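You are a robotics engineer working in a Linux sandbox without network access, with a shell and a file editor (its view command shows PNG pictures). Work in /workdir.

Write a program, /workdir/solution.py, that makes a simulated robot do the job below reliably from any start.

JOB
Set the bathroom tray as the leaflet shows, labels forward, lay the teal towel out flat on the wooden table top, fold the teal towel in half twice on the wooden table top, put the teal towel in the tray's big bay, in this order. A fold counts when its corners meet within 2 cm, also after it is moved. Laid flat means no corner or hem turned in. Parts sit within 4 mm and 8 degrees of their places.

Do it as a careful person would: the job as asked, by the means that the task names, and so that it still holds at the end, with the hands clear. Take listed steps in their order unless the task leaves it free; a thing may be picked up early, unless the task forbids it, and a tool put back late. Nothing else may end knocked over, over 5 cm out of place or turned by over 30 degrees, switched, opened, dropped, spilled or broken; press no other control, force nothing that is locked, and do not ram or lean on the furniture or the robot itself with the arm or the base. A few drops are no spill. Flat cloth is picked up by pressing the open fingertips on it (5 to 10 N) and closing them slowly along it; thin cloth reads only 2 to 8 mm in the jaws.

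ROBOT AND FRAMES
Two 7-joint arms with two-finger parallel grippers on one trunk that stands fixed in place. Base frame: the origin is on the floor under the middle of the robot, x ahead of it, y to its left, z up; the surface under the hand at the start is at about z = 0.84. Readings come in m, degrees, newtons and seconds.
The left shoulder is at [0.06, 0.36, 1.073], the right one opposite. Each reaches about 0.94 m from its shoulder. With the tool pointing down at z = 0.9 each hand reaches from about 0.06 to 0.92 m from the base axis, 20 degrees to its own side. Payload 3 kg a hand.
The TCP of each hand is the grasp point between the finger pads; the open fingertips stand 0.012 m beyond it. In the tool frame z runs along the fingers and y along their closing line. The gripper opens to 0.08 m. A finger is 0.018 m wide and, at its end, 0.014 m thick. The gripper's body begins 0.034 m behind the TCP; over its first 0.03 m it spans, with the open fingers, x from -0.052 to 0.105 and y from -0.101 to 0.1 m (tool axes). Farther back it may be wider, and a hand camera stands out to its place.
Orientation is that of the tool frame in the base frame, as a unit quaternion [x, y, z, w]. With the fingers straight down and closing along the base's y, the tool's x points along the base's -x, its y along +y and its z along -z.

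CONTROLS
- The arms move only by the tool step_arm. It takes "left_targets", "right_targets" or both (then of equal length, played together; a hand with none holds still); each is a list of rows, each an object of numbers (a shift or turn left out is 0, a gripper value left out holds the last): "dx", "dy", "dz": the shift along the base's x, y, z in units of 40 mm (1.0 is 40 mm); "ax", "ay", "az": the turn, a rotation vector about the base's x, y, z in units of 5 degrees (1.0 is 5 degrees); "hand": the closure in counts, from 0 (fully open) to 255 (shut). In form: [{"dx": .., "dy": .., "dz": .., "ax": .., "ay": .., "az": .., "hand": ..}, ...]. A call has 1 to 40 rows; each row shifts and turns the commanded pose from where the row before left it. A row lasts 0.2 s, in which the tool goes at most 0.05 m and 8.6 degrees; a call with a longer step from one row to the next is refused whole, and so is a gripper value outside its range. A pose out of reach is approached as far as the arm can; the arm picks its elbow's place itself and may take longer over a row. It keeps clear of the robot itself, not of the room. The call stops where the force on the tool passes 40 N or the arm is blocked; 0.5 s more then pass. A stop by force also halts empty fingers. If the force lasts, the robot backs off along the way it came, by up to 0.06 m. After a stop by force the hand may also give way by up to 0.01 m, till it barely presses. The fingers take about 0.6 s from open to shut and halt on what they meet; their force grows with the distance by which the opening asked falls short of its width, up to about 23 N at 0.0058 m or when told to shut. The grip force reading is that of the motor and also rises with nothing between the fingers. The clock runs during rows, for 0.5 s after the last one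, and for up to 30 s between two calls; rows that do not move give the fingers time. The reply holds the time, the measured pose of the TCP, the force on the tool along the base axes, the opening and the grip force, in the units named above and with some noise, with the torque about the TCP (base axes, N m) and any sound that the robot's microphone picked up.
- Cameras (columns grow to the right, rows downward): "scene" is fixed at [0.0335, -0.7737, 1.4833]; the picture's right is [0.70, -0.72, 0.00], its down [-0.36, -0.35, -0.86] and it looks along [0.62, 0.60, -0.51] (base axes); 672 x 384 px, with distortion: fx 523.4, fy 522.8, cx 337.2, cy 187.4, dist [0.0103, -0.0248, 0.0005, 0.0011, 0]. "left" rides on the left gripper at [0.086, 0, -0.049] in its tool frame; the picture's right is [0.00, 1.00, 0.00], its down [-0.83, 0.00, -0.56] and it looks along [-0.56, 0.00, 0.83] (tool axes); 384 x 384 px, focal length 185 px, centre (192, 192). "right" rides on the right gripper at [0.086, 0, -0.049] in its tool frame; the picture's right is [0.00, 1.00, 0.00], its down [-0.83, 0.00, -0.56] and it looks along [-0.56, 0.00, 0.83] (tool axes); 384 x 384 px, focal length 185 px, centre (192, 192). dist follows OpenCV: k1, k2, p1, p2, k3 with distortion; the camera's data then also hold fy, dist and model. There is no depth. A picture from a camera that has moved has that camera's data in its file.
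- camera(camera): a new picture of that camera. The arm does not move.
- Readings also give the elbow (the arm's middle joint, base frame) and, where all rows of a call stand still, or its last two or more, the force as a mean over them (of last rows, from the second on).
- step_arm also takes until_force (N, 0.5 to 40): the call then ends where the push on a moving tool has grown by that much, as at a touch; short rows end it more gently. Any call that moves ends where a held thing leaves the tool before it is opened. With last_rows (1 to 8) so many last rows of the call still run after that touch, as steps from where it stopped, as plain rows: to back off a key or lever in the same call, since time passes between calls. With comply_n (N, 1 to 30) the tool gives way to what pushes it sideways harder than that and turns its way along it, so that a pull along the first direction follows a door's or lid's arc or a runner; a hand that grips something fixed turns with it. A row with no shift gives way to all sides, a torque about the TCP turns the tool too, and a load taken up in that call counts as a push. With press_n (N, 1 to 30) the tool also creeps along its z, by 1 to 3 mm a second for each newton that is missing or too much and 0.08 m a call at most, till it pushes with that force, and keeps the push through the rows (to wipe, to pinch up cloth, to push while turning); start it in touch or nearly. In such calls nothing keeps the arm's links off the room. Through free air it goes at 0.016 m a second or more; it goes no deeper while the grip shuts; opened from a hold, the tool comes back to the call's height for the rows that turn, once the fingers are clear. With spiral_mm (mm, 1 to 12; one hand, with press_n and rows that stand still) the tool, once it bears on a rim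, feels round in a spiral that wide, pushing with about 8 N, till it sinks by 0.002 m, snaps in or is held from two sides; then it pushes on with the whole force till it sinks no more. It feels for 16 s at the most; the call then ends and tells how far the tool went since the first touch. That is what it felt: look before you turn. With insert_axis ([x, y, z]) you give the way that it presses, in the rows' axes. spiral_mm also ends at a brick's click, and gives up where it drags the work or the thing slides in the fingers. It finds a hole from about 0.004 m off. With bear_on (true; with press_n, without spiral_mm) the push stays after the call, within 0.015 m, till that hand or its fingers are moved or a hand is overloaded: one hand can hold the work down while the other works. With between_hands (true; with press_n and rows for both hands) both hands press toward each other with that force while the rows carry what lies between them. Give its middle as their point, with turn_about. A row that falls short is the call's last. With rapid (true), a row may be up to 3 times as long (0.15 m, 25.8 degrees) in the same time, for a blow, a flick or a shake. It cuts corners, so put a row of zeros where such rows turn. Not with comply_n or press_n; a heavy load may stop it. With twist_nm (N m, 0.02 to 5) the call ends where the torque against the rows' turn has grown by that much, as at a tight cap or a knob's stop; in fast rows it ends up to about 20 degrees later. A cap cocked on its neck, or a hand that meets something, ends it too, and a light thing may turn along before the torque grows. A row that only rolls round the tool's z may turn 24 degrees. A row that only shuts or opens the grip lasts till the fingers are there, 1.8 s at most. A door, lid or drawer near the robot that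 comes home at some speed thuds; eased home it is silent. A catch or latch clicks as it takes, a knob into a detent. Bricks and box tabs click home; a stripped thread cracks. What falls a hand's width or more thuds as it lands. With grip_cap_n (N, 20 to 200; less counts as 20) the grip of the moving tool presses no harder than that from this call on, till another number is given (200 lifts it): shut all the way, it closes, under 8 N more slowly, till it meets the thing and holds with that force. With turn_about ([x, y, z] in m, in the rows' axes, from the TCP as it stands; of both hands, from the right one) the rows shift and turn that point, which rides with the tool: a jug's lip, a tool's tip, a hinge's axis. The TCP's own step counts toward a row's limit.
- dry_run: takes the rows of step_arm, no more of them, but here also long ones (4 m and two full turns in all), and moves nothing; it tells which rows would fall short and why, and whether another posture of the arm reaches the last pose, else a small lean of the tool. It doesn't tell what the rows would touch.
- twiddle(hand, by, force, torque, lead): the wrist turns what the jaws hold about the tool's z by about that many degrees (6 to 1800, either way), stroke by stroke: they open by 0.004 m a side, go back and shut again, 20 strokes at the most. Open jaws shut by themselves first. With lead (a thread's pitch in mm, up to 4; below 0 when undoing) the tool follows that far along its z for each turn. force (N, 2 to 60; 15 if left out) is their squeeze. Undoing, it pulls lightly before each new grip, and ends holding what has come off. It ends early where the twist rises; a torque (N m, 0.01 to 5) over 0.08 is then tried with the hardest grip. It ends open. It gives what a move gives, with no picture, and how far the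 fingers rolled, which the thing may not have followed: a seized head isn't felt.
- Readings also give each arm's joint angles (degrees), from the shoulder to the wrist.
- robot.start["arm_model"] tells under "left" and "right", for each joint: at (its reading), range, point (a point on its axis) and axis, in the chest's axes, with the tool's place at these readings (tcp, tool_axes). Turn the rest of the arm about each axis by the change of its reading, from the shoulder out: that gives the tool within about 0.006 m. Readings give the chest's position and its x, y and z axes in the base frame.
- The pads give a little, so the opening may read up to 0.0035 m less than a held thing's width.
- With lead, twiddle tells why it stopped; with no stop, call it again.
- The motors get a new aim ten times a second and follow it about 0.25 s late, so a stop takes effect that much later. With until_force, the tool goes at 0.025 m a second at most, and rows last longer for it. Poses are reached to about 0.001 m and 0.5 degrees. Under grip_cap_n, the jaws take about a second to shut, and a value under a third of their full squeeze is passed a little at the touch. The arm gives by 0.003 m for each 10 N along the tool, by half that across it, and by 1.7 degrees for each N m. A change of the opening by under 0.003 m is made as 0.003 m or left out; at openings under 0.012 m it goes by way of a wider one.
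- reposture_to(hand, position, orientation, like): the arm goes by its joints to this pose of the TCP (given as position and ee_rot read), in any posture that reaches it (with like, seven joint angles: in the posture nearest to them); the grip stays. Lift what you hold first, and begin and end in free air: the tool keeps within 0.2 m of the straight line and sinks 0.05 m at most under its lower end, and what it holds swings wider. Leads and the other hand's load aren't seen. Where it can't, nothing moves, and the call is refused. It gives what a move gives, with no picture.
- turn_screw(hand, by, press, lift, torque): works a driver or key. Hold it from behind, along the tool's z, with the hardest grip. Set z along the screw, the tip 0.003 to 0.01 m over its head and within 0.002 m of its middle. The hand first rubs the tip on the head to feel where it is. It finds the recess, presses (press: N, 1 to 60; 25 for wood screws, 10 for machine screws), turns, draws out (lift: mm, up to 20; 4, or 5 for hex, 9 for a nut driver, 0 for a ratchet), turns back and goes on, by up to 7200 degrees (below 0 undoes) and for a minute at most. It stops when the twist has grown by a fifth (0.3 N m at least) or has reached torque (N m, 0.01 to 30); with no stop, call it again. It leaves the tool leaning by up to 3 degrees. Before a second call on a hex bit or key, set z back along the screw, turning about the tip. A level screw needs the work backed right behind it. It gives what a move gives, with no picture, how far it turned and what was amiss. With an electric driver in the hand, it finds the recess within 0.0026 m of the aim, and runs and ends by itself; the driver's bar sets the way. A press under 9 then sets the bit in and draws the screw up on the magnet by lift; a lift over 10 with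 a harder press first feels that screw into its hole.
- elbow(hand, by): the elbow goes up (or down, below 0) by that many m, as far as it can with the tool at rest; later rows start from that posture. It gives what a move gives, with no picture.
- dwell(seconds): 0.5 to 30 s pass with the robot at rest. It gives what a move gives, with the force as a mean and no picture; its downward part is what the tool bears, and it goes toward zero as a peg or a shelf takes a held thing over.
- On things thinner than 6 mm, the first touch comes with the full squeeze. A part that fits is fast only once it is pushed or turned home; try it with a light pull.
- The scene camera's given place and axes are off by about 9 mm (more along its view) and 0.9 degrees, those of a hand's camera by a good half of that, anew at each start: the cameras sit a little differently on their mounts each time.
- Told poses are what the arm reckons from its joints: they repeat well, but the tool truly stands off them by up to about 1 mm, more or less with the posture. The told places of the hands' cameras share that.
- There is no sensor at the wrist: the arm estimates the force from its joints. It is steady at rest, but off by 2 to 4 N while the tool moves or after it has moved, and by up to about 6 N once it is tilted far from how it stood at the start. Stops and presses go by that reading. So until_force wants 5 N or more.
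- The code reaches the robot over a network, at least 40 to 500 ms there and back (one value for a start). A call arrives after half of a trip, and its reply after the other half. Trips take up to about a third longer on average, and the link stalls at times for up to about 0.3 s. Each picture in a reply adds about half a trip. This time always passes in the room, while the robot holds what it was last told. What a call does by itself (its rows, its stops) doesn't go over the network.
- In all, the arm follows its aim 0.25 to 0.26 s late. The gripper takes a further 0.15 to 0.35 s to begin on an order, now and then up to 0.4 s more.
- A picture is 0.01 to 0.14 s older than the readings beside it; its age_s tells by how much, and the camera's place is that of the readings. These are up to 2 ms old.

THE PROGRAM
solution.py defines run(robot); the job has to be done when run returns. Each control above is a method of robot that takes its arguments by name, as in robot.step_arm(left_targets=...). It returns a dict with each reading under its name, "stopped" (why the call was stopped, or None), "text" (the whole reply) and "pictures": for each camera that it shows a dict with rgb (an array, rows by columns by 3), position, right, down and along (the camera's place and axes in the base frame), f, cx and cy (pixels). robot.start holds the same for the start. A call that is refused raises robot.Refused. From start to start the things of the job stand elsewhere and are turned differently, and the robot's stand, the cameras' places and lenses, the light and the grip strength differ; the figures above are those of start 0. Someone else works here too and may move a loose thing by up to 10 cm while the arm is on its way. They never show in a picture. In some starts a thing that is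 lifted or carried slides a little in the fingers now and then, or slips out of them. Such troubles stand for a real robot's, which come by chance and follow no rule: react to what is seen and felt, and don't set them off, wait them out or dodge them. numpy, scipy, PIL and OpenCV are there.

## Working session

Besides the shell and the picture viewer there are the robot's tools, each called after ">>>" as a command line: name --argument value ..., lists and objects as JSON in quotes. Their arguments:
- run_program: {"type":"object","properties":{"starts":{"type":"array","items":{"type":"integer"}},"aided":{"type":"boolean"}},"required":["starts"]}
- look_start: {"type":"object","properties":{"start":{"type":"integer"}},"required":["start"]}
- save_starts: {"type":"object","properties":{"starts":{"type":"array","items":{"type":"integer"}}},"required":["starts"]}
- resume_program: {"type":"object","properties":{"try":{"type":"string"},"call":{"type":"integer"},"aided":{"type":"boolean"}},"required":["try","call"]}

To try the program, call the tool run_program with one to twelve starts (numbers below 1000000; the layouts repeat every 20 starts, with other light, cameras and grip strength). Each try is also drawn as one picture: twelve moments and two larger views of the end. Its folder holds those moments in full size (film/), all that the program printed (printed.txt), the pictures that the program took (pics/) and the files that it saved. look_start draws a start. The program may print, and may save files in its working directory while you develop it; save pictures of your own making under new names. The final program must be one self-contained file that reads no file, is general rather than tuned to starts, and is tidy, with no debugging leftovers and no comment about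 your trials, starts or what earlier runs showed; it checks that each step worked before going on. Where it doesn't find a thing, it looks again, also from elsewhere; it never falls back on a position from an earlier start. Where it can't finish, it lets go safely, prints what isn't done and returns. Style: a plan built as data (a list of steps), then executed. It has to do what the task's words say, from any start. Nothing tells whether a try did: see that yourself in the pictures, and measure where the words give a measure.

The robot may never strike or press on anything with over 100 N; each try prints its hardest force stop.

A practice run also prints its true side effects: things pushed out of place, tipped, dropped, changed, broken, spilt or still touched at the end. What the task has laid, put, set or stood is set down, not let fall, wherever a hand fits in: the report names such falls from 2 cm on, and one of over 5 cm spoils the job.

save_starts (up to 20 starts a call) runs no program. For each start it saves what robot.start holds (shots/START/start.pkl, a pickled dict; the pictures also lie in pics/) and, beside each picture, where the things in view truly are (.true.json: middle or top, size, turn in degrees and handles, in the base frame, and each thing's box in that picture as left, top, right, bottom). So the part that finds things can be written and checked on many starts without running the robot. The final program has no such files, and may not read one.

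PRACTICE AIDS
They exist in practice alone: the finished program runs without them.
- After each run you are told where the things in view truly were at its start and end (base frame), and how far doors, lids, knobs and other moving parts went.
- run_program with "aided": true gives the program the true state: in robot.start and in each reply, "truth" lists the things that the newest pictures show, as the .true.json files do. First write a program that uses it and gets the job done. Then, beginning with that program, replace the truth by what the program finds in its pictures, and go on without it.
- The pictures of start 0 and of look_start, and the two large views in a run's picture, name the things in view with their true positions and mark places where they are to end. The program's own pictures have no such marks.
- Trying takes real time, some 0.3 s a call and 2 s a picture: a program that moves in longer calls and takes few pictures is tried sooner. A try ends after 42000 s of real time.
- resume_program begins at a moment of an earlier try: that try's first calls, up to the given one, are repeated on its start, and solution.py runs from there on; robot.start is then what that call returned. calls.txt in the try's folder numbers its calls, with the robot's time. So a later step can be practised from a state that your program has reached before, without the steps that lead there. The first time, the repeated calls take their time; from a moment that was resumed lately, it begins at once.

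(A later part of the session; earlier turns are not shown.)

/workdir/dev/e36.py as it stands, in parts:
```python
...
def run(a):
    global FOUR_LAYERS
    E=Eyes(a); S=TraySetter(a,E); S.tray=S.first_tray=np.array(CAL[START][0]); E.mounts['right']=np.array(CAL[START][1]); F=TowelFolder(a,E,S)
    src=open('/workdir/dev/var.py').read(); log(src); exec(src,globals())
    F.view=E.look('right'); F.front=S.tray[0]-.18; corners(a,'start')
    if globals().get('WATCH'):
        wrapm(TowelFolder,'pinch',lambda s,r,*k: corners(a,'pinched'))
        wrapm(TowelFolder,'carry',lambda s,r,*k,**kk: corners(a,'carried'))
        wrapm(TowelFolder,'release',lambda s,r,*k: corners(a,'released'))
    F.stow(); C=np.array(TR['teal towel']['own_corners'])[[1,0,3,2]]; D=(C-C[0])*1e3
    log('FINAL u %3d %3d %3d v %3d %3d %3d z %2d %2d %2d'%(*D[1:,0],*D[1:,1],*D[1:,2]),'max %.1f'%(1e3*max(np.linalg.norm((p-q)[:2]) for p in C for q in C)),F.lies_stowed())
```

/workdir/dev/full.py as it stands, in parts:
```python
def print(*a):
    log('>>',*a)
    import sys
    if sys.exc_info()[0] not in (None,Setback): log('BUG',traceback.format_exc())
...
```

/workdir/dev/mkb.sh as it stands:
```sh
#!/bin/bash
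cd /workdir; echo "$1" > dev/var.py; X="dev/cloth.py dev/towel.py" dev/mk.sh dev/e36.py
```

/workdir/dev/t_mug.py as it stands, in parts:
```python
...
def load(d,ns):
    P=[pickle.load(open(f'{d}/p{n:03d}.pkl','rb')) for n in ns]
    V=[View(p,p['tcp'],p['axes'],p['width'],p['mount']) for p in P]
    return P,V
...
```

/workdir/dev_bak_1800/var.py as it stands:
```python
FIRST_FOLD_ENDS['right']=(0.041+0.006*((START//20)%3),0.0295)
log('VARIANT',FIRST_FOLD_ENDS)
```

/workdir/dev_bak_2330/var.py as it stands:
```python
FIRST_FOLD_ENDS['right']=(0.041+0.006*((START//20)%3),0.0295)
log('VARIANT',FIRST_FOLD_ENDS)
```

```bash
cd /workdir; cat > dev/st6.py <<'E'
import glob,pickle,numpy as np,sys
R=[]
for d in sorted(sum([glob.glob('/workdir/runs/0%s_*'%a) for a in sys.argv[1:]],[])):
    F=sorted(glob.glob(d+'/p*.pkl'))
    if not F: continue
    t=pickle.load(open(F[-1],'rb'))['truth'].get('teal towel'); t0=pickle.load(open(F[-3],'rb'))['truth'].get('teal towel')
    if t['lies_open']>.3: continue
    C=np.array(t['own_corners'])*1e3; C0=np.array(t0['own_corners'])*1e3; O=np.argsort(C0[:,2]); du=(C[O[1],0]-C[O[0],0])+(C0[O[1],1]-C0[O[0],1])
    R.append((du,d[-8:],t['top_z'],t0['top_z'],t.get('size'),t['lies_open'],F[-1]))
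for r in sorted(R): print('%3.0f'%r[0],*r[1:-1])
print(t)
print(' '.join(r[-1] for r in sorted(R)[:3]+sorted(R)[-6:]))
E
python3 dev/st6.py 60 62 63 71; cat dev/tv.py; cat dev/e31.py
```

```text
 -2 tart1207 0.877 0.872 None 0.26
 -1 tart1065 0.876 0.877 None 0.26
 -1 tart1098 0.878 0.876 None 0.26
  1 tart1121 0.877 0.875 None 0.26
  1 tart1127 0.875 0.873 None 0.26
  1 tart1205 0.876 0.875 None 0.26
  2 tart1069 0.874 0.875 None 0.26
  2 tart1088 0.877 0.875 None 0.26
  2 tart1125 0.877 0.876 None 0.27
  2 tart1215 0.877 0.875 None 0.26
  2 tart1216 0.877 0.874 None 0.26
  3 tart1060 0.878 0.874 None 0.27
  3 tart1061 0.876 0.875 None 0.26
  3 tart1120 0.877 0.876 None 0.26
  3 tart1212 0.879 0.874 None 0.26
  3 tart1213 0.876 0.876 None 0.26
  4 tart1070 0.875 0.875 None 0.26
  4 tart1128 0.877 0.877 None 0.26
  5 tart1063 0.875 0.874 None 0.27
  5 tart1129 0.883 0.874 None 0.26
  5 tart1136 0.877 0.875 None 0.26
  5 tart1210 0.876 0.873 None 0.26
  6 tart1081 0.879 0.876 None 0.25
  6 tart1087 0.882 0.88 None 0.26
  6 tart1208 0.875 0.873 None 0.26
  7 tart1062 0.875 0.874 None 0.27
  7 tart1167 0.875 0.875 None 0.27
  8 tart1068 0.875 0.874 None 0.26
  8 tart1093 0.877 0.874 None 0.26
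  8 tart1114 0.883 0.879 None 0.26
  8 tart1214 0.876 0.882 None 0.26
  9 tart1097 0.884 0.882 None 0.27
  9 tart1116 0.879 0.876 None 0.26
 10 tart1094 0.877 0.874 None 0.26
 10 tart1218 0.877 0.876 None 0.26
 11 tart1086 0.877 0.873 None 0.26
 11 tart1130 0.874 0.871 None 0.25
 11 tart1147 0.878 0.872 None 0.26
 12 tart1067 0.882 0.88 None 0.25
 12 tart1076 0.881 0.873 None 0.26
 12 tart1219 0.877 0.878 None 0.26
 13 tart1096 0.88 0.877 None 0.26
 14 tart1091 0.876 0.874 None 0.27
 15 tart1217 0.875 0.877 None 0.26
{'name': 'teal towel', 'centre': [0.562, 0.065, 0.857], 'corners': [[0.453, -0.002, 0.861], [0.653, -0.018, 0.85], [0.674, 0.121, 0.858], [0.463, 0.142, 0.85]], 'top_z': 0.877, 'own_corners': [[0.666, 0.129, 0.854], [0.658, 0.126, 0.849], [0.66, 0.126, 0.87], [0.674, 0.121, 0.858]], 'lies_open': 0.26}
/workdir/runs/071_start1207/p058.pkl /workdir/runs/060_start1065/p051.pkl /workdir/runs/062_start1098/p056.pkl /workdir/runs/060_start1067/p052.pkl /workdir/runs/060_start1076/p058.pkl /workdir/runs/071_start1219/p073.pkl /workdir/runs/060_start1096/p057.pkl /workdir/runs/062_start1091/p073.pkl /workdir/runs/071_start1217/p054.pkl
"""tv.py half cols run:start:n,n[@x,y] ... -> v/a.png: top-down crops round the towel with the true corners"""
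import sys,pickle,cv2,numpy as np
half=float(sys.argv[1]); N=440; ims=[]
for a in sys.argv[3:]:
    r,s,ns=a.split(':')
    for n in ns.split(','):
        import glob
        p=pickle.load(open(glob.glob('/workdir/runs/0%s_*start%s*/p%03d.pkl'%(r,s,int(n)))[0],'rb')); t=p['truth']['teal towel']; C=np.array(t['own_corners']); c=np.array(t['centre'][:2])
        from scipy.spatial.transform import Rotation as R
        A=np.array([p['right'],p['down'],p['along']]).T; o=np.array(p['position'])+A@p['mount'][:3]; A=A@R.from_rotvec(p['mount'][3:]).as_matrix()
        g=np.linspace(half,-half,N); P=np.stack([*np.meshgrid(c[0]+g,c[1]+g,indexing='ij'),np.full((N,N),.855)],-1); L=(P-o)@A; uv=np.float32(191.5+p['f']*L[...,:2]/L[...,2:])
        im=cv2.remap(p['rgb'][:,:,::-1].copy(),uv[...,0],uv[...,1],cv2.INTER_CUBIC); im=np.uint8(np.clip(im*1.25,0,255))
        for k,q in zip(('0','1','A','B'),C):
            q=o+(q-o)*(.855-o[2])/(q[2]-o[2]); u=tuple(int(x) for x in ((half-(q[:2]-c))/2/half*N)[::-1]); cv2.circle(im,u,2,(0,0,255),-1); cv2.putText(im,k,(u[0]+3,u[1]-3),0,.4,(0,0,255),1)
        cv2.putText(im,'%s p%s'%(s,n),(3,12),0,.45,(0,255,255),1); ims.append(im)
c=int(sys.argv[2]); ims+=[0*ims[0]]*(-len(ims)%c); cv2.imwrite('/workdir/v/a.png',np.vstack([np.hstack(ims[i:i+c]) for i in range(0,len(ims),c)]))
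import re,glob
def restore(a):
    E=Eyes(a); T=TraySetter(a,E); W=TowelFolder(a,E,T); T.busy='left'
    for f in sorted(glob.glob('/workdir/runs/0[2-9]*_start%d/log.txt'%START)):
        for l in open(f):
            if l.startswith('tray '):
                h=l.split()[1]; t,m=[np.array(eval(x)) for x in re.findall(r'\[[^\]]*\]',l)]
                if h not in E.mounts: E.mounts[h]=m; T.tray=T.first_tray=t
    T.places={p:tplace(p) for p in PARTS}
    return E,T,W
def make_plan(setter,folder):
    return [Step("lay the towel flat", folder.lay_flat, folder.lies_flat, folder.let_go, 1),
        Step("fold the towel once", folder.fold_once, partial(folder.lies, STRIP), folder.let_go, 1),
        Step("fold the towel again", folder.fold_twice, partial(folder.lies, PACKET), folder.let_go, 2)]
@guarded
def run(a):
    E,T,W=restore(a); log('CHECK')
    a.travel(REST)
    if not MOCK:
        t=T.next_transfer(ORANGE); T.use(t.hand); T.go(t.hand,backed(t.take.pose),t.part.opening); T.take(t); T.set_down(t,T.carry(t)); T.park()
    else: E.mounts['right']=np.zeros(6)
    _on=T.on_tray; T.on_tray=lambda p: _on(p)-((0.0,0.31,0.006,0.0) if p[3]==180.0 else 0.0)
    execute(make_plan(T,W)); log('END')
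```

```bash
cd /workdir; cat > /tmp/tvs.py <<'E'
import sys,pickle,cv2,numpy as np
from scipy.spatial.transform import Rotation as R
half=.125;N=400;ims=[]
for f in sys.argv[1:]:
    p=pickle.load(open(f,'rb')); t=p['truth']['teal towel']; C=np.array(t['own_corners']); c=np.array(t['centre'][:2])
    A=np.array([p['right'],p['down'],p['along']]).T; o=np.array(p['position'])+A@p['mount'][:3]; A=A@R.from_rotvec(p['mount'][3:]).as_matrix()
    g=np.linspace(half,-half,N); P=np.stack([*np.meshgrid(c[0]+g,c[1]+g,indexing='ij'),np.full((N,N),.868)],-1); L=(P-o)@A; uv=np.float32(191.5+p['f']*L[...,:2]/L[...,2:])
    im=cv2.remap(cv2.GaussianBlur(p['rgb'][:,:,1].astype('f'),(0,0),.8),uv[...,0],uv[...,1],cv2.INTER_CUBIC); m=np.median(im[150:250,150:250]); im=cv2.cvtColor(np.uint8(np.clip((im/m-1)*500+150,0,255)),cv2.COLOR_GRAY2BGR)
    cv2.putText(im,f.split('start')[1][:4],(3,12),0,.45,(0,255,255),1); ims.append(im[:,60:340])
ims+=[0*ims[0]]*(-len(ims)%5); cv2.imwrite('/workdir/v/a.png',np.vstack([np.hstack(ims[i:i+5]) for i in range(0,len(ims),5)]))
E
python3 /tmp/tvs.py /workdir/runs/071_start1207/p058.pkl /workdir/runs/060_start1065/p051.pkl /workdir/runs/062_start1098/p056.pkl $(ls runs/063_start1121/p*.pkl | tail -1) $(ls runs/071_start1205/p*.pkl | tail -1) /workdir/runs/060_start1076/p058.pkl /workdir/runs/071_start1219/p073.pkl /workdir/runs/060_start1096/p057.pkl /workdir/runs/062_start1091/p073.pkl /workdir/runs/071_start1217/p054.pkl
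```

```text
(no output)
```

View /workdir/v/a.png

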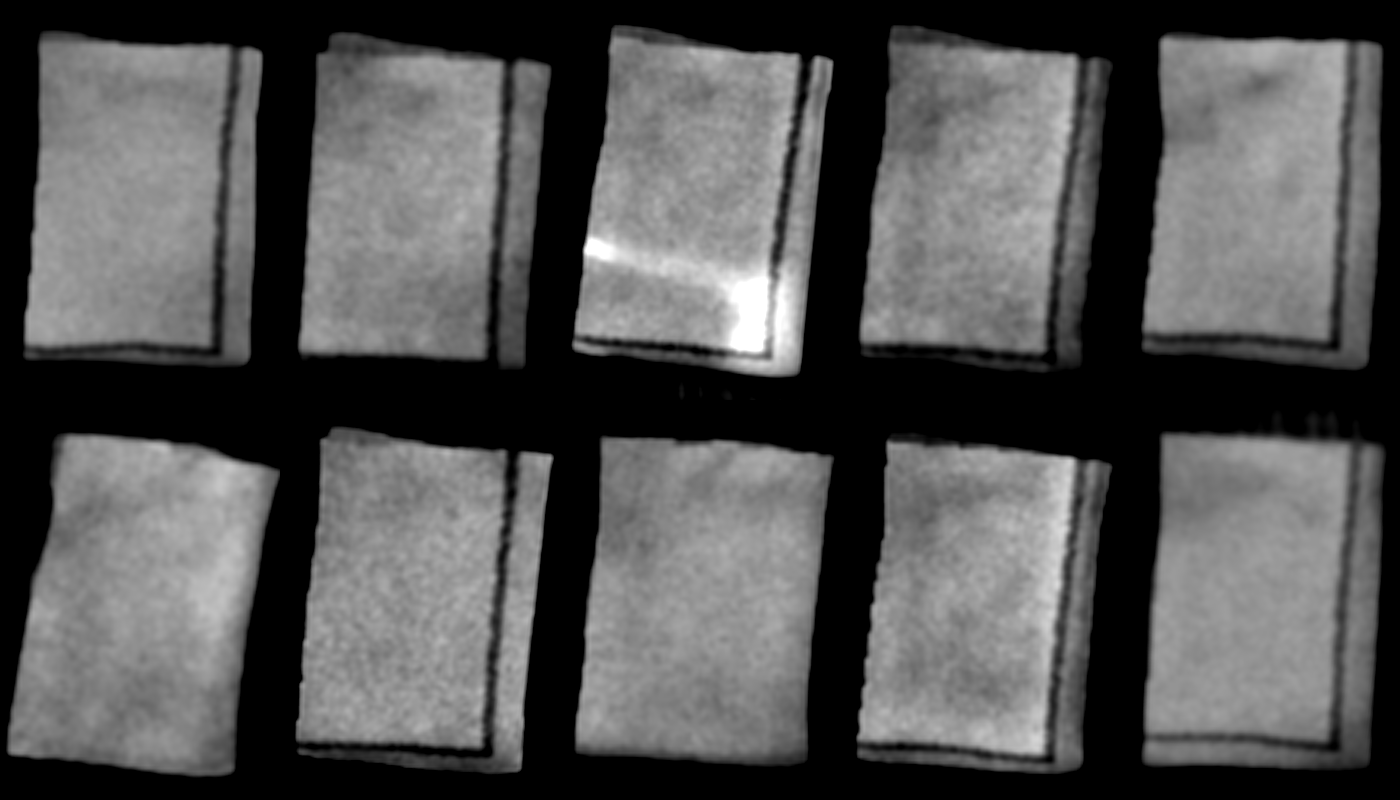

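```bash
cd /workdir; dev/mkb.sh "WATCH=1
import dataclasses
K=int(os.getcwd().split('/')[-1][:3])-74
FOUR_LAYERS=dataclasses.replace(FOUR_LAYERS,**[dict(gap=.006),dict(gap=.002),dict(step=.0165),dict(step=.019)][K%4]); log(FOUR_LAYERS)"; sed -i "s/log(src); exec/exec/" dev/e36.py solution.py
```

```text
2173 solution.py
```

>>> resume_program --try "072_start2019" --call 233 --aided true

```text
start 2019: the program ran to its end; ended at 452 s after 18 calls; force stops 0; side effects: none; picture: runs/074_start2019/film.png
truly, at the start (base frame, m): shampoo refill middle [0.64, 0.005, 0.894], turned -60.0 degrees; shower gel refill middle [0.526, -0.06, 0.888], turned 121.0 degrees; body lotion refill middle [0.64, 0.062, 0.894], turned -70.0 degrees; tooth mug middle [0.556, 0.118, 0.887], turned 92.0 degrees; china soap dish middle [0.555, 0.018, 0.856], turned -10.0 degrees; lemon soap middle [0.467, 0.095, 0.856], turned -102.0 degrees; mug cover middle [0.465, 0.01, 0.854], turned -90.0 degrees; teal towel middle [0.561, -0.287, 0.86], its own corners [[0.641, -0.198, 0.843], [0.567, -0.272, 0.843], [0.389, -0.252, 0.843], [0.569, -0.449, 0.843]], 35% lying open; wooden table top top [0.795, -0.3, 0.84], turned -90.0 degrees; tray's big bay top [0.555, 0.064, 0.846], turned -90.0 degrees; small cream tub middle [0.522, 0.601, 0.902], turned -90.0 degrees; yellow t-shirt middle [0.518, 0.407, 0.89], its own corners (two of the hem, then the upper outer ends) [[0.51, 0.487, 0.858], [0.521, 0.415, 0.857], [0.42, 0.358, 0.857], [0.594, 0.462, 0.857]], the middle of its top edge [0.494, 0.319, 0.864], 20% lying open; small blue tub middle [0.509, 0.411, 0.894], turned -90.0 degrees; film sleeve middle [0.7, -0.6, 0.84], its own corners [[0.76, -0.68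, 0.84], [0.76, -0.52, 0.84], [0.64, -0.52, 0.84], [0.64, -0.68, 0.84]], 100% lying open; bathroom tray leaflet middle [0.895, -0.425, 0.973], turned -90.0 degrees
truly, at the end (base frame, m): shampoo refill middle [0.666, 0.207, 0.894], turned -90.0 degrees; shower gel refill middle [0.623, 0.208, 0.894], turned -91.0 degrees; body lotion refill middle [0.581, 0.209, 0.894], turned -90.0 degrees; tooth mug middle [0.526, 0.209, 0.887], turned 137.0 degrees; china soap dish middle [0.451, 0.209, 0.872], turned 90.0 degrees; lemon soap middle [0.451, 0.209, 0.883], turned -89.0 degrees; mug cover middle [0.527, 0.209, 0.923], turned -90.0 degrees; teal towel middle [0.56, 0.066, 0.857], its own corners [[0.666, 0.128, 0.854], [0.662, 0.125, 0.849], [0.656, 0.125, 0.866], [0.672, 0.117, 0.859]], 26% lying open; wooden table top top [0.795, -0.3, 0.84], turned -90.0 degrees; tray's big bay top [0.555, 0.064, 0.846], turned -90.0 degrees; stud press lever middle [0.906, 0.06, 1.162], turned to -0.0 degrees (shut 0.0, open 38.0); wooden bathroom tray middle [0.555, 0.11, 0.855], turned -90.0 degrees; yellow t-shirt middle [0.518, 0.407, 0.89], its own corners (two of the hem, then the upper outer ends) [[0.51, 0.487, 0.858], [0.521, 0.415, 0.857], [0.42, 0.358, 0.857], [0.594, 0.462, 0.857]], the middle of its top edge [0.494, 0.319, 0.864], 20% lying open; small blue tub middle [0.509, 0.411, 0.894], turned -90.0 degrees; small cream tub middle [0.522, 0.601, 0.902], turned -90.0 degrees; press stud middle [0.83, 0.075, 0.842], turned 90.0 degrees
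truly, parts that move: stud press ram slides from 0 (shut) to 46 (open) mm: -0 at the start, -0 to -0 on the way, -0 at the end; stud press lever turns from 0 (shut) to 38 (open) degrees: -0 at the start, -0 to -0 on the way, -0 at the end; laundry scale pan slides from 0 (shut) to 30 (open) mm: 0.3 at the start, 0.3 to 0.3 on the way, 0.3 at the end
```

>>> resume_program --try "072_start2019" --call 233 --aided true

```text
start 2019: the program ran to its end; ended at 452 s after 18 calls; force stops 0; side effects: none; picture: runs/075_start2019/film.png
truly, at the start (base frame, m): shampoo refill middle [0.64, 0.005, 0.894], turned -60.0 degrees; shower gel refill middle [0.526, -0.06, 0.888], turned 121.0 degrees; body lotion refill middle [0.64, 0.062, 0.894], turned -70.0 degrees; tooth mug middle [0.556, 0.118, 0.887], turned 92.0 degrees; china soap dish middle [0.555, 0.018, 0.856], turned -10.0 degrees; lemon soap middle [0.467, 0.095, 0.856], turned -102.0 degrees; mug cover middle [0.465, 0.01, 0.854], turned -90.0 degrees; teal towel middle [0.561, -0.287, 0.86], its own corners [[0.641, -0.198, 0.843], [0.567, -0.272, 0.843], [0.389, -0.252, 0.843], [0.569, -0.449, 0.843]], 35% lying open; wooden table top top [0.795, -0.3, 0.84], turned -90.0 degrees; tray's big bay top [0.555, 0.064, 0.846], turned -90.0 degrees; small cream tub middle [0.522, 0.601, 0.902], turned -90.0 degrees; yellow t-shirt middle [0.518, 0.407, 0.89], its own corners (two of the hem, then the upper outer ends) [[0.51, 0.487, 0.858], [0.521, 0.415, 0.857], [0.42, 0.358, 0.857], [0.594, 0.462, 0.857]], the middle of its top edge [0.494, 0.319, 0.864], 20% lying open; small blue tub middle [0.509, 0.411, 0.894], turned -90.0 degrees; film sleeve middle [0.7, -0.6, 0.84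], its own corners [[0.76, -0.68, 0.84], [0.76, -0.52, 0.84], [0.64, -0.52, 0.84], [0.64, -0.68, 0.84]], 100% lying open; bathroom tray leaflet middle [0.895, -0.425, 0.973], turned -90.0 degrees
truly, at the end (base frame, m): shampoo refill middle [0.666, 0.207, 0.894], turned -90.0 degrees; shower gel refill middle [0.623, 0.208, 0.894], turned -91.0 degrees; body lotion refill middle [0.581, 0.209, 0.894], turned -90.0 degrees; tooth mug middle [0.526, 0.209, 0.887], turned 137.0 degrees; china soap dish middle [0.451, 0.209, 0.872], turned 90.0 degrees; lemon soap middle [0.451, 0.209, 0.883], turned -89.0 degrees; mug cover middle [0.527, 0.209, 0.923], turned -90.0 degrees; teal towel middle [0.567, 0.069, 0.86], its own corners [[0.667, 0.123, 0.85], [0.623, 0.121, 0.849], [0.653, 0.125, 0.891], [0.667, 0.116, 0.863]], 25% lying open; wooden table top top [0.795, -0.3, 0.84], turned -90.0 degrees; tray's big bay top [0.555, 0.064, 0.846], turned -90.0 degrees; stud press lever middle [0.906, 0.06, 1.162], turned to -0.0 degrees (shut 0.0, open 38.0); wooden bathroom tray middle [0.555, 0.11, 0.855], turned -90.0 degrees; yellow t-shirt middle [0.518, 0.407, 0.89], its own corners (two of the hem, then the upper outer ends) [[0.51, 0.487, 0.858], [0.521, 0.415, 0.857], [0.42, 0.358, 0.857], [0.594, 0.462, 0.857]], the middle of its top edge [0.494, 0.319, 0.864], 20% lying open; small blue tub middle [0.509, 0.411, 0.894], turned -90.0 degrees; small cream tub middle [0.522, 0.601, 0.902], turned -90.0 degrees; press stud middle [0.83, 0.075, 0.842], turned 90.0 degrees
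truly, parts that move: stud press ram slides from 0 (shut) to 46 (open) mm: -0 at the start, -0 to -0 on the way, -0 at the end; stud press lever turns from 0 (shut) to 38 (open) degrees: -0 at the start, -0 to -0 on the way, -0 at the end; laundry scale pan slides from 0 (shut) to 30 (open) mm: 0.3 at the start, 0.3 to 0.3 on the way, 0.3 at the end
```

>>> resume_program --try "072_start2019" --call 233 --aided true

```text
start 2019: the program ran to its end; ended at 452 s after 18 calls; force stops 0; side effects: none; picture: runs/076_start2019/film.png
truly, at the start (base frame, m): shampoo refill middle [0.64, 0.005, 0.894], turned -60.0 degrees; shower gel refill middle [0.526, -0.06, 0.888], turned 121.0 degrees; body lotion refill middle [0.64, 0.062, 0.894], turned -70.0 degrees; tooth mug middle [0.556, 0.118, 0.887], turned 92.0 degrees; china soap dish middle [0.555, 0.018, 0.856], turned -10.0 degrees; lemon soap middle [0.467, 0.095, 0.856], turned -102.0 degrees; mug cover middle [0.465, 0.01, 0.854], turned -90.0 degrees; teal towel middle [0.561, -0.287, 0.86], its own corners [[0.641, -0.198, 0.843], [0.567, -0.272, 0.843], [0.389, -0.252, 0.843], [0.569, -0.449, 0.843]], 35% lying open; wooden table top top [0.795, -0.3, 0.84], turned -90.0 degrees; tray's big bay top [0.555, 0.064, 0.846], turned -90.0 degrees; small cream tub middle [0.522, 0.601, 0.902], turned -90.0 degrees; yellow t-shirt middle [0.518, 0.407, 0.89], its own corners (two of the hem, then the upper outer ends) [[0.51, 0.487, 0.858], [0.521, 0.415, 0.857], [0.42, 0.358, 0.857], [0.594, 0.462, 0.857]], the middle of its top edge [0.494, 0.319, 0.864], 20% lying open; small blue tub middle [0.509, 0.411, 0.894], turned -90.0 degrees; film sleeve middle [0.7, -0.6, 0.84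], its own corners [[0.76, -0.68, 0.84], [0.76, -0.52, 0.84], [0.64, -0.52, 0.84], [0.64, -0.68, 0.84]], 100% lying open; bathroom tray leaflet middle [0.895, -0.425, 0.973], turned -90.0 degrees
truly, at the end (base frame, m): shampoo refill middle [0.666, 0.207, 0.894], turned -90.0 degrees; shower gel refill middle [0.623, 0.208, 0.894], turned -91.0 degrees; body lotion refill middle [0.581, 0.209, 0.894], turned -90.0 degrees; tooth mug middle [0.526, 0.209, 0.887], turned 137.0 degrees; china soap dish middle [0.451, 0.209, 0.872], turned 90.0 degrees; lemon soap middle [0.451, 0.209, 0.883], turned -89.0 degrees; mug cover middle [0.527, 0.209, 0.923], turned -90.0 degrees; teal towel middle [0.558, 0.064, 0.858], its own corners [[0.663, 0.128, 0.854], [0.655, 0.125, 0.849], [0.654, 0.125, 0.866], [0.669, 0.118, 0.858]], 26% lying open; wooden table top top [0.795, -0.3, 0.84], turned -90.0 degrees; tray's big bay top [0.555, 0.064, 0.846], turned -90.0 degrees; stud press lever middle [0.906, 0.06, 1.162], turned to -0.0 degrees (shut 0.0, open 38.0); wooden bathroom tray middle [0.555, 0.11, 0.855], turned -90.0 degrees; yellow t-shirt middle [0.518, 0.407, 0.89], its own corners (two of the hem, then the upper outer ends) [[0.51, 0.487, 0.858], [0.521, 0.415, 0.857], [0.42, 0.358, 0.857], [0.594, 0.462, 0.857]], the middle of its top edge [0.494, 0.319, 0.864], 20% lying open; small blue tub middle [0.509, 0.411, 0.894], turned -90.0 degrees; small cream tub middle [0.522, 0.601, 0.902], turned -90.0 degrees; press stud middle [0.83, 0.075, 0.842], turned 90.0 degrees
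truly, parts that move: stud press ram slides from 0 (shut) to 46 (open) mm: -0 at the start, -0 to -0 on the way, -0 at the end; stud press lever turns from 0 (shut) to 38 (open) degrees: -0 at the start, -0 to -0 on the way, -0 at the end; laundry scale pan slides from 0 (shut) to 30 (open) mm: 0.3 at the start, 0.3 to 0.3 on the way, 0.3 at the end
```

>>> resume_program --try "072_start2019" --call 233 --aided true

```text
start 2019: the program ran to its end; ended at 451 s after 18 calls; force stops 0; side effects: none; picture: runs/077_start2019/film.png
truly, at the start (base frame, m): shampoo refill middle [0.64, 0.005, 0.894], turned -60.0 degrees; shower gel refill middle [0.526, -0.06, 0.888], turned 121.0 degrees; body lotion refill middle [0.64, 0.062, 0.894], turned -70.0 degrees; tooth mug middle [0.556, 0.118, 0.887], turned 92.0 degrees; china soap dish middle [0.555, 0.018, 0.856], turned -10.0 degrees; lemon soap middle [0.467, 0.095, 0.856], turned -102.0 degrees; mug cover middle [0.465, 0.01, 0.854], turned -90.0 degrees; teal towel middle [0.561, -0.287, 0.86], its own corners [[0.641, -0.198, 0.843], [0.567, -0.272, 0.843], [0.389, -0.252, 0.843], [0.569, -0.449, 0.843]], 35% lying open; wooden table top top [0.795, -0.3, 0.84], turned -90.0 degrees; tray's big bay top [0.555, 0.064, 0.846], turned -90.0 degrees; small cream tub middle [0.522, 0.601, 0.902], turned -90.0 degrees; yellow t-shirt middle [0.518, 0.407, 0.89], its own corners (two of the hem, then the upper outer ends) [[0.51, 0.487, 0.858], [0.521, 0.415, 0.857], [0.42, 0.358, 0.857], [0.594, 0.462, 0.857]], the middle of its top edge [0.494, 0.319, 0.864], 20% lying open; small blue tub middle [0.509, 0.411, 0.894], turned -90.0 degrees; film sleeve middle [0.7, -0.6, 0.84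], its own corners [[0.76, -0.68, 0.84], [0.76, -0.52, 0.84], [0.64, -0.52, 0.84], [0.64, -0.68, 0.84]], 100% lying open; bathroom tray leaflet middle [0.895, -0.425, 0.973], turned -90.0 degrees
truly, at the end (base frame, m): shampoo refill middle [0.666, 0.207, 0.894], turned -90.0 degrees; shower gel refill middle [0.623, 0.208, 0.894], turned -91.0 degrees; body lotion refill middle [0.581, 0.209, 0.894], turned -90.0 degrees; tooth mug middle [0.526, 0.209, 0.887], turned 137.0 degrees; china soap dish middle [0.451, 0.209, 0.872], turned 90.0 degrees; lemon soap middle [0.451, 0.209, 0.883], turned -89.0 degrees; mug cover middle [0.527, 0.209, 0.923], turned -90.0 degrees; teal towel middle [0.553, 0.066, 0.858], its own corners [[0.657, 0.129, 0.854], [0.653, 0.124, 0.849], [0.652, 0.123, 0.866], [0.665, 0.117, 0.858]], 26% lying open; wooden table top top [0.795, -0.3, 0.84], turned -90.0 degrees; tray's big bay top [0.555, 0.064, 0.846], turned -90.0 degrees; stud press lever middle [0.906, 0.06, 1.162], turned to -0.0 degrees (shut 0.0, open 38.0); wooden bathroom tray middle [0.555, 0.11, 0.855], turned -90.0 degrees; yellow t-shirt middle [0.518, 0.407, 0.89], its own corners (two of the hem, then the upper outer ends) [[0.51, 0.487, 0.858], [0.521, 0.415, 0.857], [0.42, 0.358, 0.857], [0.594, 0.462, 0.857]], the middle of its top edge [0.494, 0.319, 0.864], 20% lying open; small blue tub middle [0.509, 0.411, 0.894], turned -90.0 degrees; small cream tub middle [0.522, 0.601, 0.902], turned -90.0 degrees; press stud middle [0.83, 0.075, 0.842], turned 90.0 degrees
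truly, parts that move: stud press ram slides from 0 (shut) to 46 (open) mm: -0 at the start, -0 to -0 on the way, -0 at the end; stud press lever turns from 0 (shut) to 38 (open) degrees: -0 at the start, -0 to -0 on the way, -0 at the end; laundry scale pan slides from 0 (shut) to 30 (open) mm: 0.3 at the start, 0.3 to 0.3 on the way, 0.3 at the end
```

```bash
cd /workdir; cp dev/final_072.py solution.py; cat runs/07[4-7]_start2019/log.txt
```

```text
Bite(depth=0.07, gap=0.006, step=0.0178, skim=3, press=18.0, thinnest=0.0118)
start    w 80.0 f 0 tcp z 319.8 (98 -7 -317) (97 3 -311) (97 -7 -305) (81 0 -298) max 18.4
pinched  w 14.9 f 17 tcp z 20.6 (17 40 -13) (22 48 11) (24 40 7) (-30 32 42) max 54.6
carried  w 13.3 f -0 tcp z 255.8 (20 42 -8) (16 49 14) (21 42 12) (-38 32 33) max 59.8
carried  w 13.3 f 2 tcp z 38.2 (18 44 -7) (16 50 13) (21 44 11) (-36 35 34) max 57.6
released w 50.3 f 2 tcp z 37.7 (28 50 -29) (29 55 -15) (33 42 -3) (21 50 -5) max 14.4
FINAL u   4  10  -6 v   3  -7   0 z  5 10 17 max 17.9 True
Bite(depth=0.07, gap=0.002, step=0.0178, skim=3, press=18.0, thinnest=0.0118)
start    w 80.0 f 0 tcp z 319.8 (98 -7 -317) (97 3 -311) (97 -7 -305) (81 0 -298) max 18.4
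pinched  w 16.6 f 18 tcp z 22.3 (24 41 -19) (31 40 -11) (30 32 -7) (4 48 40) max 30.5
carried  w 13.9 f 0 tcp z 255.1 (12 46 -33) (27 43 -11) (26 37 -3) (-7 45 40) max 34.1
carried  w 14.1 f 5 tcp z 40.2 (-3 50 -31) (28 45 -14) (27 38 -4) (-3 46 39) max 32.3
released w 50.4 f 4 tcp z 36.1 (-10 47 -27) (35 47 -25) (34 39 -12) (15 50 20) max 45.0
FINAL u  44  44  30 v   2  -4   4 z  1 14 42 max 44.3 True
Bite(depth=0.07, gap=0.004, step=0.0165, skim=3, press=18.0, thinnest=0.0118)
start    w 80.0 f 0 tcp z 319.8 (98 -7 -317) (97 3 -311) (97 -7 -305) (81 0 -298) max 18.4
pinched  w 13.9 f 17 tcp z 21.1 (21 41 -9) (20 51 7) (23 42 3) (-36 31 34) max 60.0
carried  w 12.4 f 1 tcp z 255.5 (24 42 -5) (16 54 7) (22 43 5) (-40 33 26) max 64.6
carried  w 12.6 f 4 tcp z 38.4 (23 41 -5) (16 53 8) (21 42 6) (-38 37 27) max 61.1
released w 50.1 f 3 tcp z 37.0 (22 50 -28) (28 54 -15) (34 41 -6) (20 51 -5) max 17.2
FINAL u   8  14  -1 v   3  -7   0 z  5  9 17 max 16.6 True
Bite(depth=0.07, gap=0.004, step=0.019, skim=3, press=18.0, thinnest=0.0118)
start    w 80.0 f 0 tcp z 319.8 (98 -7 -317) (97 3 -311) (97 -7 -305) (81 0 -298) max 18.4
pinched  w 13.3 f 14 tcp z 20.8 (19 41 -8) (20 51 8) (22 42 4) (-33 31 37) max 56.6
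carried  w 12.4 f 2 tcp z 255.1 (24 41 -4) (16 53 10) (20 43 7) (-39 30 27) max 64.0
carried  w 12.4 f 2 tcp z 38.9 (23 41 -5) (16 54 11) (19 44 7) (-39 34 27) max 62.4
released w 50.1 f 2 tcp z 38.0 (19 48 -29) (24 53 -24) (31 40 -13) (19 47 -8) max 14.8
FINAL u   4  12  -1 v   5  -6  -1 z  5  9 17 max 14.4 True
```

```bash
cd /workdir; ls runs | tail -2; dev/mkb.sh "WATCH=1
import dataclasses
K=int(os.getcwd().split('/')[-1][:3])-78
FOUR_LAYERS=dataclasses.replace(FOUR_LAYERS,**[dict(gap=.002),dict(gap=.002),dict(step=.0165)][K%3]); log(FOUR_LAYERS)
STOW_ARC=STOW_ARC[:4]+[((.06,.06),(.04,.046),(.007,.045),(0,.034)),((.06,.06),(.04,.046),(0,.045))][min(K,1)]; log(STOW_ARC[4:])"
```

```text
076_start2019
077_start2019
2173 solution.py
```

>>> resume_program --try "072_start2019" --call 233 --aided true

```text
start 2019: the program ran to its end; ended at 452 s after 18 calls; force stops 0; side effects: none; picture: runs/078_start2019/film.png
truly, at the start (base frame, m): shampoo refill middle [0.64, 0.005, 0.894], turned -60.0 degrees; shower gel refill middle [0.526, -0.06, 0.888], turned 121.0 degrees; body lotion refill middle [0.64, 0.062, 0.894], turned -70.0 degrees; tooth mug middle [0.556, 0.118, 0.887], turned 92.0 degrees; china soap dish middle [0.555, 0.018, 0.856], turned -10.0 degrees; lemon soap middle [0.467, 0.095, 0.856], turned -102.0 degrees; mug cover middle [0.465, 0.01, 0.854], turned -90.0 degrees; teal towel middle [0.561, -0.287, 0.86], its own corners [[0.641, -0.198, 0.843], [0.567, -0.272, 0.843], [0.389, -0.252, 0.843], [0.569, -0.449, 0.843]], 35% lying open; wooden table top top [0.795, -0.3, 0.84], turned -90.0 degrees; tray's big bay top [0.555, 0.064, 0.846], turned -90.0 degrees; small cream tub middle [0.522, 0.601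, 0.902], turned -90.0 degrees; yellow t-shirt middle [0.518, 0.407, 0.89], its own corners (two of the hem, then the upper outer ends) [[0.51, 0.487, 0.858], [0.521, 0.415, 0.857], [0.42, 0.358, 0.857], [0.594, 0.462, 0.857]], the middle of its top edge [0.494, 0.319, 0.864], 20% lying open; small blue tub middle [0.509, 0.411, 0.894], turned -90.0 degrees; film sleeve middle [0.7, -0.6, 0.84], its own corners [[0.76, -0.68, 0.84], [0.76, -0.52, 0.84], [0.64, -0.52, 0.84], [0.64, -0.68, 0.84]], 100% lying open; bathroom tray leaflet middle [0.895, -0.425, 0.973], turned -90.0 degrees
truly, at the end (base frame, m): shampoo refill middle [0.666, 0.207, 0.894], turned -90.0 degrees; shower gel refill middle [0.623, 0.208, 0.894], turned -91.0 degrees; body lotion refill middle [0.581, 0.209, 0.894], turned -90.0 degrees; tooth mug middle [0.526, 0.209, 0.887], turned 137.0 degrees; china soap dish middle [0.451, 0.209, 0.872], turned 90.0 degrees; lemon soap middle [0.451, 0.209, 0.883], turned -89.0 degrees; mug cover middle [0.527, 0.209, 0.923], turned -90.0 degrees; teal towel middle [0.566, 0.062, 0.861], its own corners [[0.674, 0.123, 0.85], [0.619, 0.119, 0.849], [0.658, 0.125, 0.877], [0.673, 0.115, 0.857]], 25% lying open; wooden table top top [0.795, -0.3, 0.84], turned -90.0 degrees; tray's big bay top [0.555, 0.064, 0.846], turned -90.0 degrees; stud press lever middle [0.906, 0.06, 1.162], turned to -0.0 degrees (shut 0.0, open 38.0); wooden bathroom tray middle [0.555, 0.11, 0.855], turned -90.0 degrees; yellow t-shirt middle [0.518, 0.407, 0.89], its own corners (two of the hem, then the upper outer ends) [[0.51, 0.487, 0.858], [0.521, 0.415, 0.857], [0.42, 0.358, 0.857], [0.594, 0.462, 0.857]], the middle of its top edge [0.494, 0.319, 0.864], 20% lying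 open; small blue tub middle [0.509, 0.411, 0.894], turned -90.0 degrees; small cream tub middle [0.522, 0.601, 0.902], turned -90.0 degrees; press stud middle [0.83, 0.075, 0.842], turned 90.0 degrees
truly, parts that move: stud press ram slides from 0 (shut) to 46 (open) mm: -0 at the start, -0 to -0 on the way, -0 at the end; stud press lever turns from 0 (shut) to 38 (open) degrees: -0 at the start, -0 to -0 on the way, -0 at the end; laundry scale pan slides from 0 (shut) to 30 (open) mm: 0.3 at the start, 0.3 to 0.3 on the way, 0.3 at the end
```

>>> resume_program --try "072_start2019" --call 233 --aided true

```text
start 2019: the program ran to its end; ended at 452 s after 18 calls; force stops 0; side effects: none; picture: runs/079_start2019/film.png
truly, at the start (base frame, m): shampoo refill middle [0.64, 0.005, 0.894], turned -60.0 degrees; shower gel refill middle [0.526, -0.06, 0.888], turned 121.0 degrees; body lotion refill middle [0.64, 0.062, 0.894], turned -70.0 degrees; tooth mug middle [0.556, 0.118, 0.887], turned 92.0 degrees; china soap dish middle [0.555, 0.018, 0.856], turned -10.0 degrees; lemon soap middle [0.467, 0.095, 0.856], turned -102.0 degrees; mug cover middle [0.465, 0.01, 0.854], turned -90.0 degrees; teal towel middle [0.561, -0.287, 0.86], its own corners [[0.641, -0.198, 0.843], [0.567, -0.272, 0.843], [0.389, -0.252, 0.843], [0.569, -0.449, 0.843]], 35% lying open; wooden table top top [0.795, -0.3, 0.84], turned -90.0 degrees; tray's big bay top [0.555, 0.064, 0.846], turned -90.0 degrees; small cream tub middle [0.522, 0.601, 0.902], turned -90.0 degrees; yellow t-shirt middle [0.518, 0.407, 0.89], its own corners (two of the hem, then the upper outer ends) [[0.51, 0.487, 0.858], [0.521, 0.415, 0.857], [0.42, 0.358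, 0.857], [0.594, 0.462, 0.857]], the middle of its top edge [0.494, 0.319, 0.864], 20% lying open; small blue tub middle [0.509, 0.411, 0.894], turned -90.0 degrees; film sleeve middle [0.7, -0.6, 0.84], its own corners [[0.76, -0.68, 0.84], [0.76, -0.52, 0.84], [0.64, -0.52, 0.84], [0.64, -0.68, 0.84]], 100% lying open; bathroom tray leaflet middle [0.895, -0.425, 0.973], turned -90.0 degrees
truly, at the end (base frame, m): shampoo refill middle [0.666, 0.207, 0.894], turned -90.0 degrees; shower gel refill middle [0.623, 0.208, 0.894], turned -91.0 degrees; body lotion refill middle [0.581, 0.209, 0.894], turned -90.0 degrees; tooth mug middle [0.526, 0.209, 0.887], turned 137.0 degrees; china soap dish middle [0.451, 0.209, 0.872], turned 90.0 degrees; lemon soap middle [0.451, 0.209, 0.883], turned -89.0 degrees; mug cover middle [0.527, 0.209, 0.923], turned -90.0 degrees; teal towel middle [0.559, 0.064, 0.859], its own corners [[0.674, 0.118, 0.854], [0.673, 0.107, 0.849], [0.652, 0.124, 0.865], [0.671, 0.113, 0.86]], 26% lying open; wooden table top top [0.795, -0.3, 0.84], turned -90.0 degrees; tray's big bay top [0.555, 0.064, 0.846], turned -90.0 degrees; stud press lever middle [0.906, 0.06, 1.162], turned to -0.0 degrees (shut 0.0, open 38.0); wooden bathroom tray middle [0.555, 0.11, 0.855], turned -90.0 degrees; yellow t-shirt middle [0.518, 0.407, 0.89], its own corners (two of the hem, then the upper outer ends) [[0.51, 0.487, 0.858], [0.521, 0.415, 0.857], [0.42, 0.358, 0.857], [0.594, 0.462, 0.857]], the middle of its top edge [0.494, 0.319, 0.864], 20% lying open; small blue tub middle [0.509, 0.411, 0.894], turned -90.0 degrees; small cream tub middle [0.522, 0.601, 0.902], turned -90.0 degrees; press stud middle [0.83, 0.075, 0.842], turned 90.0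 degrees
truly, parts that move: stud press ram slides from 0 (shut) to 46 (open) mm: -0 at the start, -0 to -0 on the way, -0 at the end; stud press lever turns from 0 (shut) to 38 (open) degrees: -0 at the start, -0 to -0 on the way, -0 at the end; laundry scale pan slides from 0 (shut) to 30 (open) mm: 0.3 at the start, 0.3 to 0.3 on the way, 0.3 at the end
```

>>> resume_program --try "072_start2019" --call 233 --aided true

```text
start 2019: the program ran to its end; ended at 452 s after 18 calls; force stops 0; side effects: none; picture: runs/080_start2019/film.png
truly, at the start (base frame, m): shampoo refill middle [0.64, 0.005, 0.894], turned -60.0 degrees; shower gel refill middle [0.526, -0.06, 0.888], turned 121.0 degrees; body lotion refill middle [0.64, 0.062, 0.894], turned -70.0 degrees; tooth mug middle [0.556, 0.118, 0.887], turned 92.0 degrees; china soap dish middle [0.555, 0.018, 0.856], turned -10.0 degrees; lemon soap middle [0.467, 0.095, 0.856], turned -102.0 degrees; mug cover middle [0.465, 0.01, 0.854], turned -90.0 degrees; teal towel middle [0.561, -0.287, 0.86], its own corners [[0.641, -0.198, 0.843], [0.567, -0.272, 0.843], [0.389, -0.252, 0.843], [0.569, -0.449, 0.843]], 35% lying open; wooden table top top [0.795, -0.3, 0.84], turned -90.0 degrees; tray's big bay top [0.555, 0.064, 0.846], turned -90.0 degrees; small cream tub middle [0.522, 0.601, 0.902], turned -90.0 degrees; yellow t-shirt middle [0.518, 0.407, 0.89], its own corners (two of the hem, then the upper outer ends) [[0.51, 0.487, 0.858], [0.521, 0.415, 0.857], [0.42, 0.358, 0.857], [0.594, 0.462, 0.857]], the middle of its top edge [0.494, 0.319, 0.864], 20% lying open; small blue tub middle [0.509, 0.411, 0.894], turned -90.0 degrees; film sleeve middle [0.7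, -0.6, 0.84], its own corners [[0.76, -0.68, 0.84], [0.76, -0.52, 0.84], [0.64, -0.52, 0.84], [0.64, -0.68, 0.84]], 100% lying open; bathroom tray leaflet middle [0.895, -0.425, 0.973], turned -90.0 degrees
truly, at the end (base frame, m): shampoo refill middle [0.666, 0.207, 0.894], turned -90.0 degrees; shower gel refill middle [0.623, 0.208, 0.894], turned -91.0 degrees; body lotion refill middle [0.581, 0.209, 0.894], turned -90.0 degrees; tooth mug middle [0.526, 0.209, 0.887], turned 137.0 degrees; china soap dish middle [0.451, 0.209, 0.872], turned 90.0 degrees; lemon soap middle [0.451, 0.209, 0.883], turned -89.0 degrees; mug cover middle [0.527, 0.209, 0.923], turned -90.0 degrees; teal towel middle [0.556, 0.063, 0.858], its own corners [[0.665, 0.123, 0.854], [0.66, 0.119, 0.849], [0.651, 0.123, 0.866], [0.669, 0.114, 0.858]], 26% lying open; wooden table top top [0.795, -0.3, 0.84], turned -90.0 degrees; tray's big bay top [0.555, 0.064, 0.846], turned -90.0 degrees; stud press lever middle [0.906, 0.06, 1.162], turned to -0.0 degrees (shut 0.0, open 38.0); wooden bathroom tray middle [0.555, 0.11, 0.855], turned -90.0 degrees; yellow t-shirt middle [0.518, 0.407, 0.89], its own corners (two of the hem, then the upper outer ends) [[0.51, 0.487, 0.858], [0.521, 0.415, 0.857], [0.42, 0.358, 0.857], [0.594, 0.462, 0.857]], the middle of its top edge [0.494, 0.319, 0.864], 20% lying open; small blue tub middle [0.509, 0.411, 0.894], turned -90.0 degrees; small cream tub middle [0.522, 0.601, 0.902], turned -90.0 degrees; press stud middle [0.83, 0.075, 0.842], turned 90.0 degrees
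truly, parts that move: stud press ram slides from 0 (shut) to 46 (open) mm: -0 at the start, -0 to -0 on the way, -0 at the end; stud press lever turns from 0 (shut) to 38 (open) degrees: -0 at the start, -0 to -0 on the way, -0 at the end; laundry scale pan slides from 0 (shut) to 30 (open) mm: 0.3 at the start, 0.3 to 0.3 on the way, 0.3 at the end
```

```bash
cd /workdir; cp dev/final_072.py solution.py; cat runs/07[89]_start2019/log.txt runs/080_start2019/log.txt
```

```text
Bite(depth=0.07, gap=0.002, step=0.0178, skim=3, press=18.0, thinnest=0.0118)
((0.06, 0.06), (0.04, 0.046), (0.007, 0.045), (0, 0.034))
start    w 80.0 f 0 tcp z 319.8 (98 -7 -317) (97 3 -311) (97 -7 -305) (81 0 -298) max 18.4
pinched  w 17.1 f 17 tcp z 21.8 (28 40 -19) (36 38 -13) (31 36 -2) (-11 47 45) max 47.9
carried  w 13.3 f -0 tcp z 255.5 (16 41 -37) (32 45 -13) (25 41 3) (-22 46 38) max 54.0
carried  w 13.2 f 3 tcp z 40.5 (13 43 -31) (32 44 -14) (25 41 3) (-20 47 40) max 52.1
released w 50.4 f 2 tcp z 40.1 (-14 45 -31) (40 47 -28) (36 41 5) (18 51 12) max 54.0
FINAL u  55  54  39 v   4  -3   6 z  1  8 28 max 55.1 True
Bite(depth=0.07, gap=0.002, step=0.0178, skim=3, press=18.0, thinnest=0.0118)
((0.06, 0.06), (0.04, 0.046), (0, 0.045))
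start    w 80.0 f 0 tcp z 319.8 (98 -7 -317) (97 3 -311) (97 -7 -305) (81 0 -298) max 18.4
pinched  w 18.1 f 16 tcp z 21.0 (27 42 -18) (35 39 -15) (30 37 -4) (-3 50 43) max 39.6
carried  w 13.0 f 3 tcp z 254.8 (15 46 -34) (35 40 -10) (26 40 3) (-20 44 41) max 55.1
carried  w 12.9 f 1 tcp z 50.7 (13 47 -34) (35 40 -10) (26 40 3) (-20 45 41) max 55.2
released w 50.3 f 2 tcp z 50.7 (40 31 -42) (42 41 -37) (35 37 -18) (19 49 -22) max 27.0
FINAL u   1  -2 -21 v  10   6  17 z  5 11 16 max 27.0 True
Bite(depth=0.07, gap=0.004, step=0.0165, skim=3, press=18.0, thinnest=0.0118)
((0.06, 0.06), (0.04, 0.046), (0, 0.045))
start    w 80.0 f 0 tcp z 319.8 (98 -7 -317) (97 3 -311) (97 -7 -305) (81 0 -298) max 18.4
pinched  w 13.9 f 17 tcp z 21.0 (21 40 -9) (20 51 6) (23 42 5) (-35 32 34) max 58.9
carried  w 12.6 f 3 tcp z 254.6 (23 40 -5) (17 52 9) (21 42 6) (-40 33 26) max 63.3
carried  w 12.6 f 1 tcp z 51.8 (23 40 -6) (17 53 9) (20 43 5) (-40 35 25) max 63.2
released w 49.9 f 2 tcp z 51.1 (28 44 -42) (32 48 -37) (30 39 -10) (19 47 -18) max 13.6
FINAL u   5   9  -9 v   4  -4   4 z  5  9 17 max 20.1 True
```

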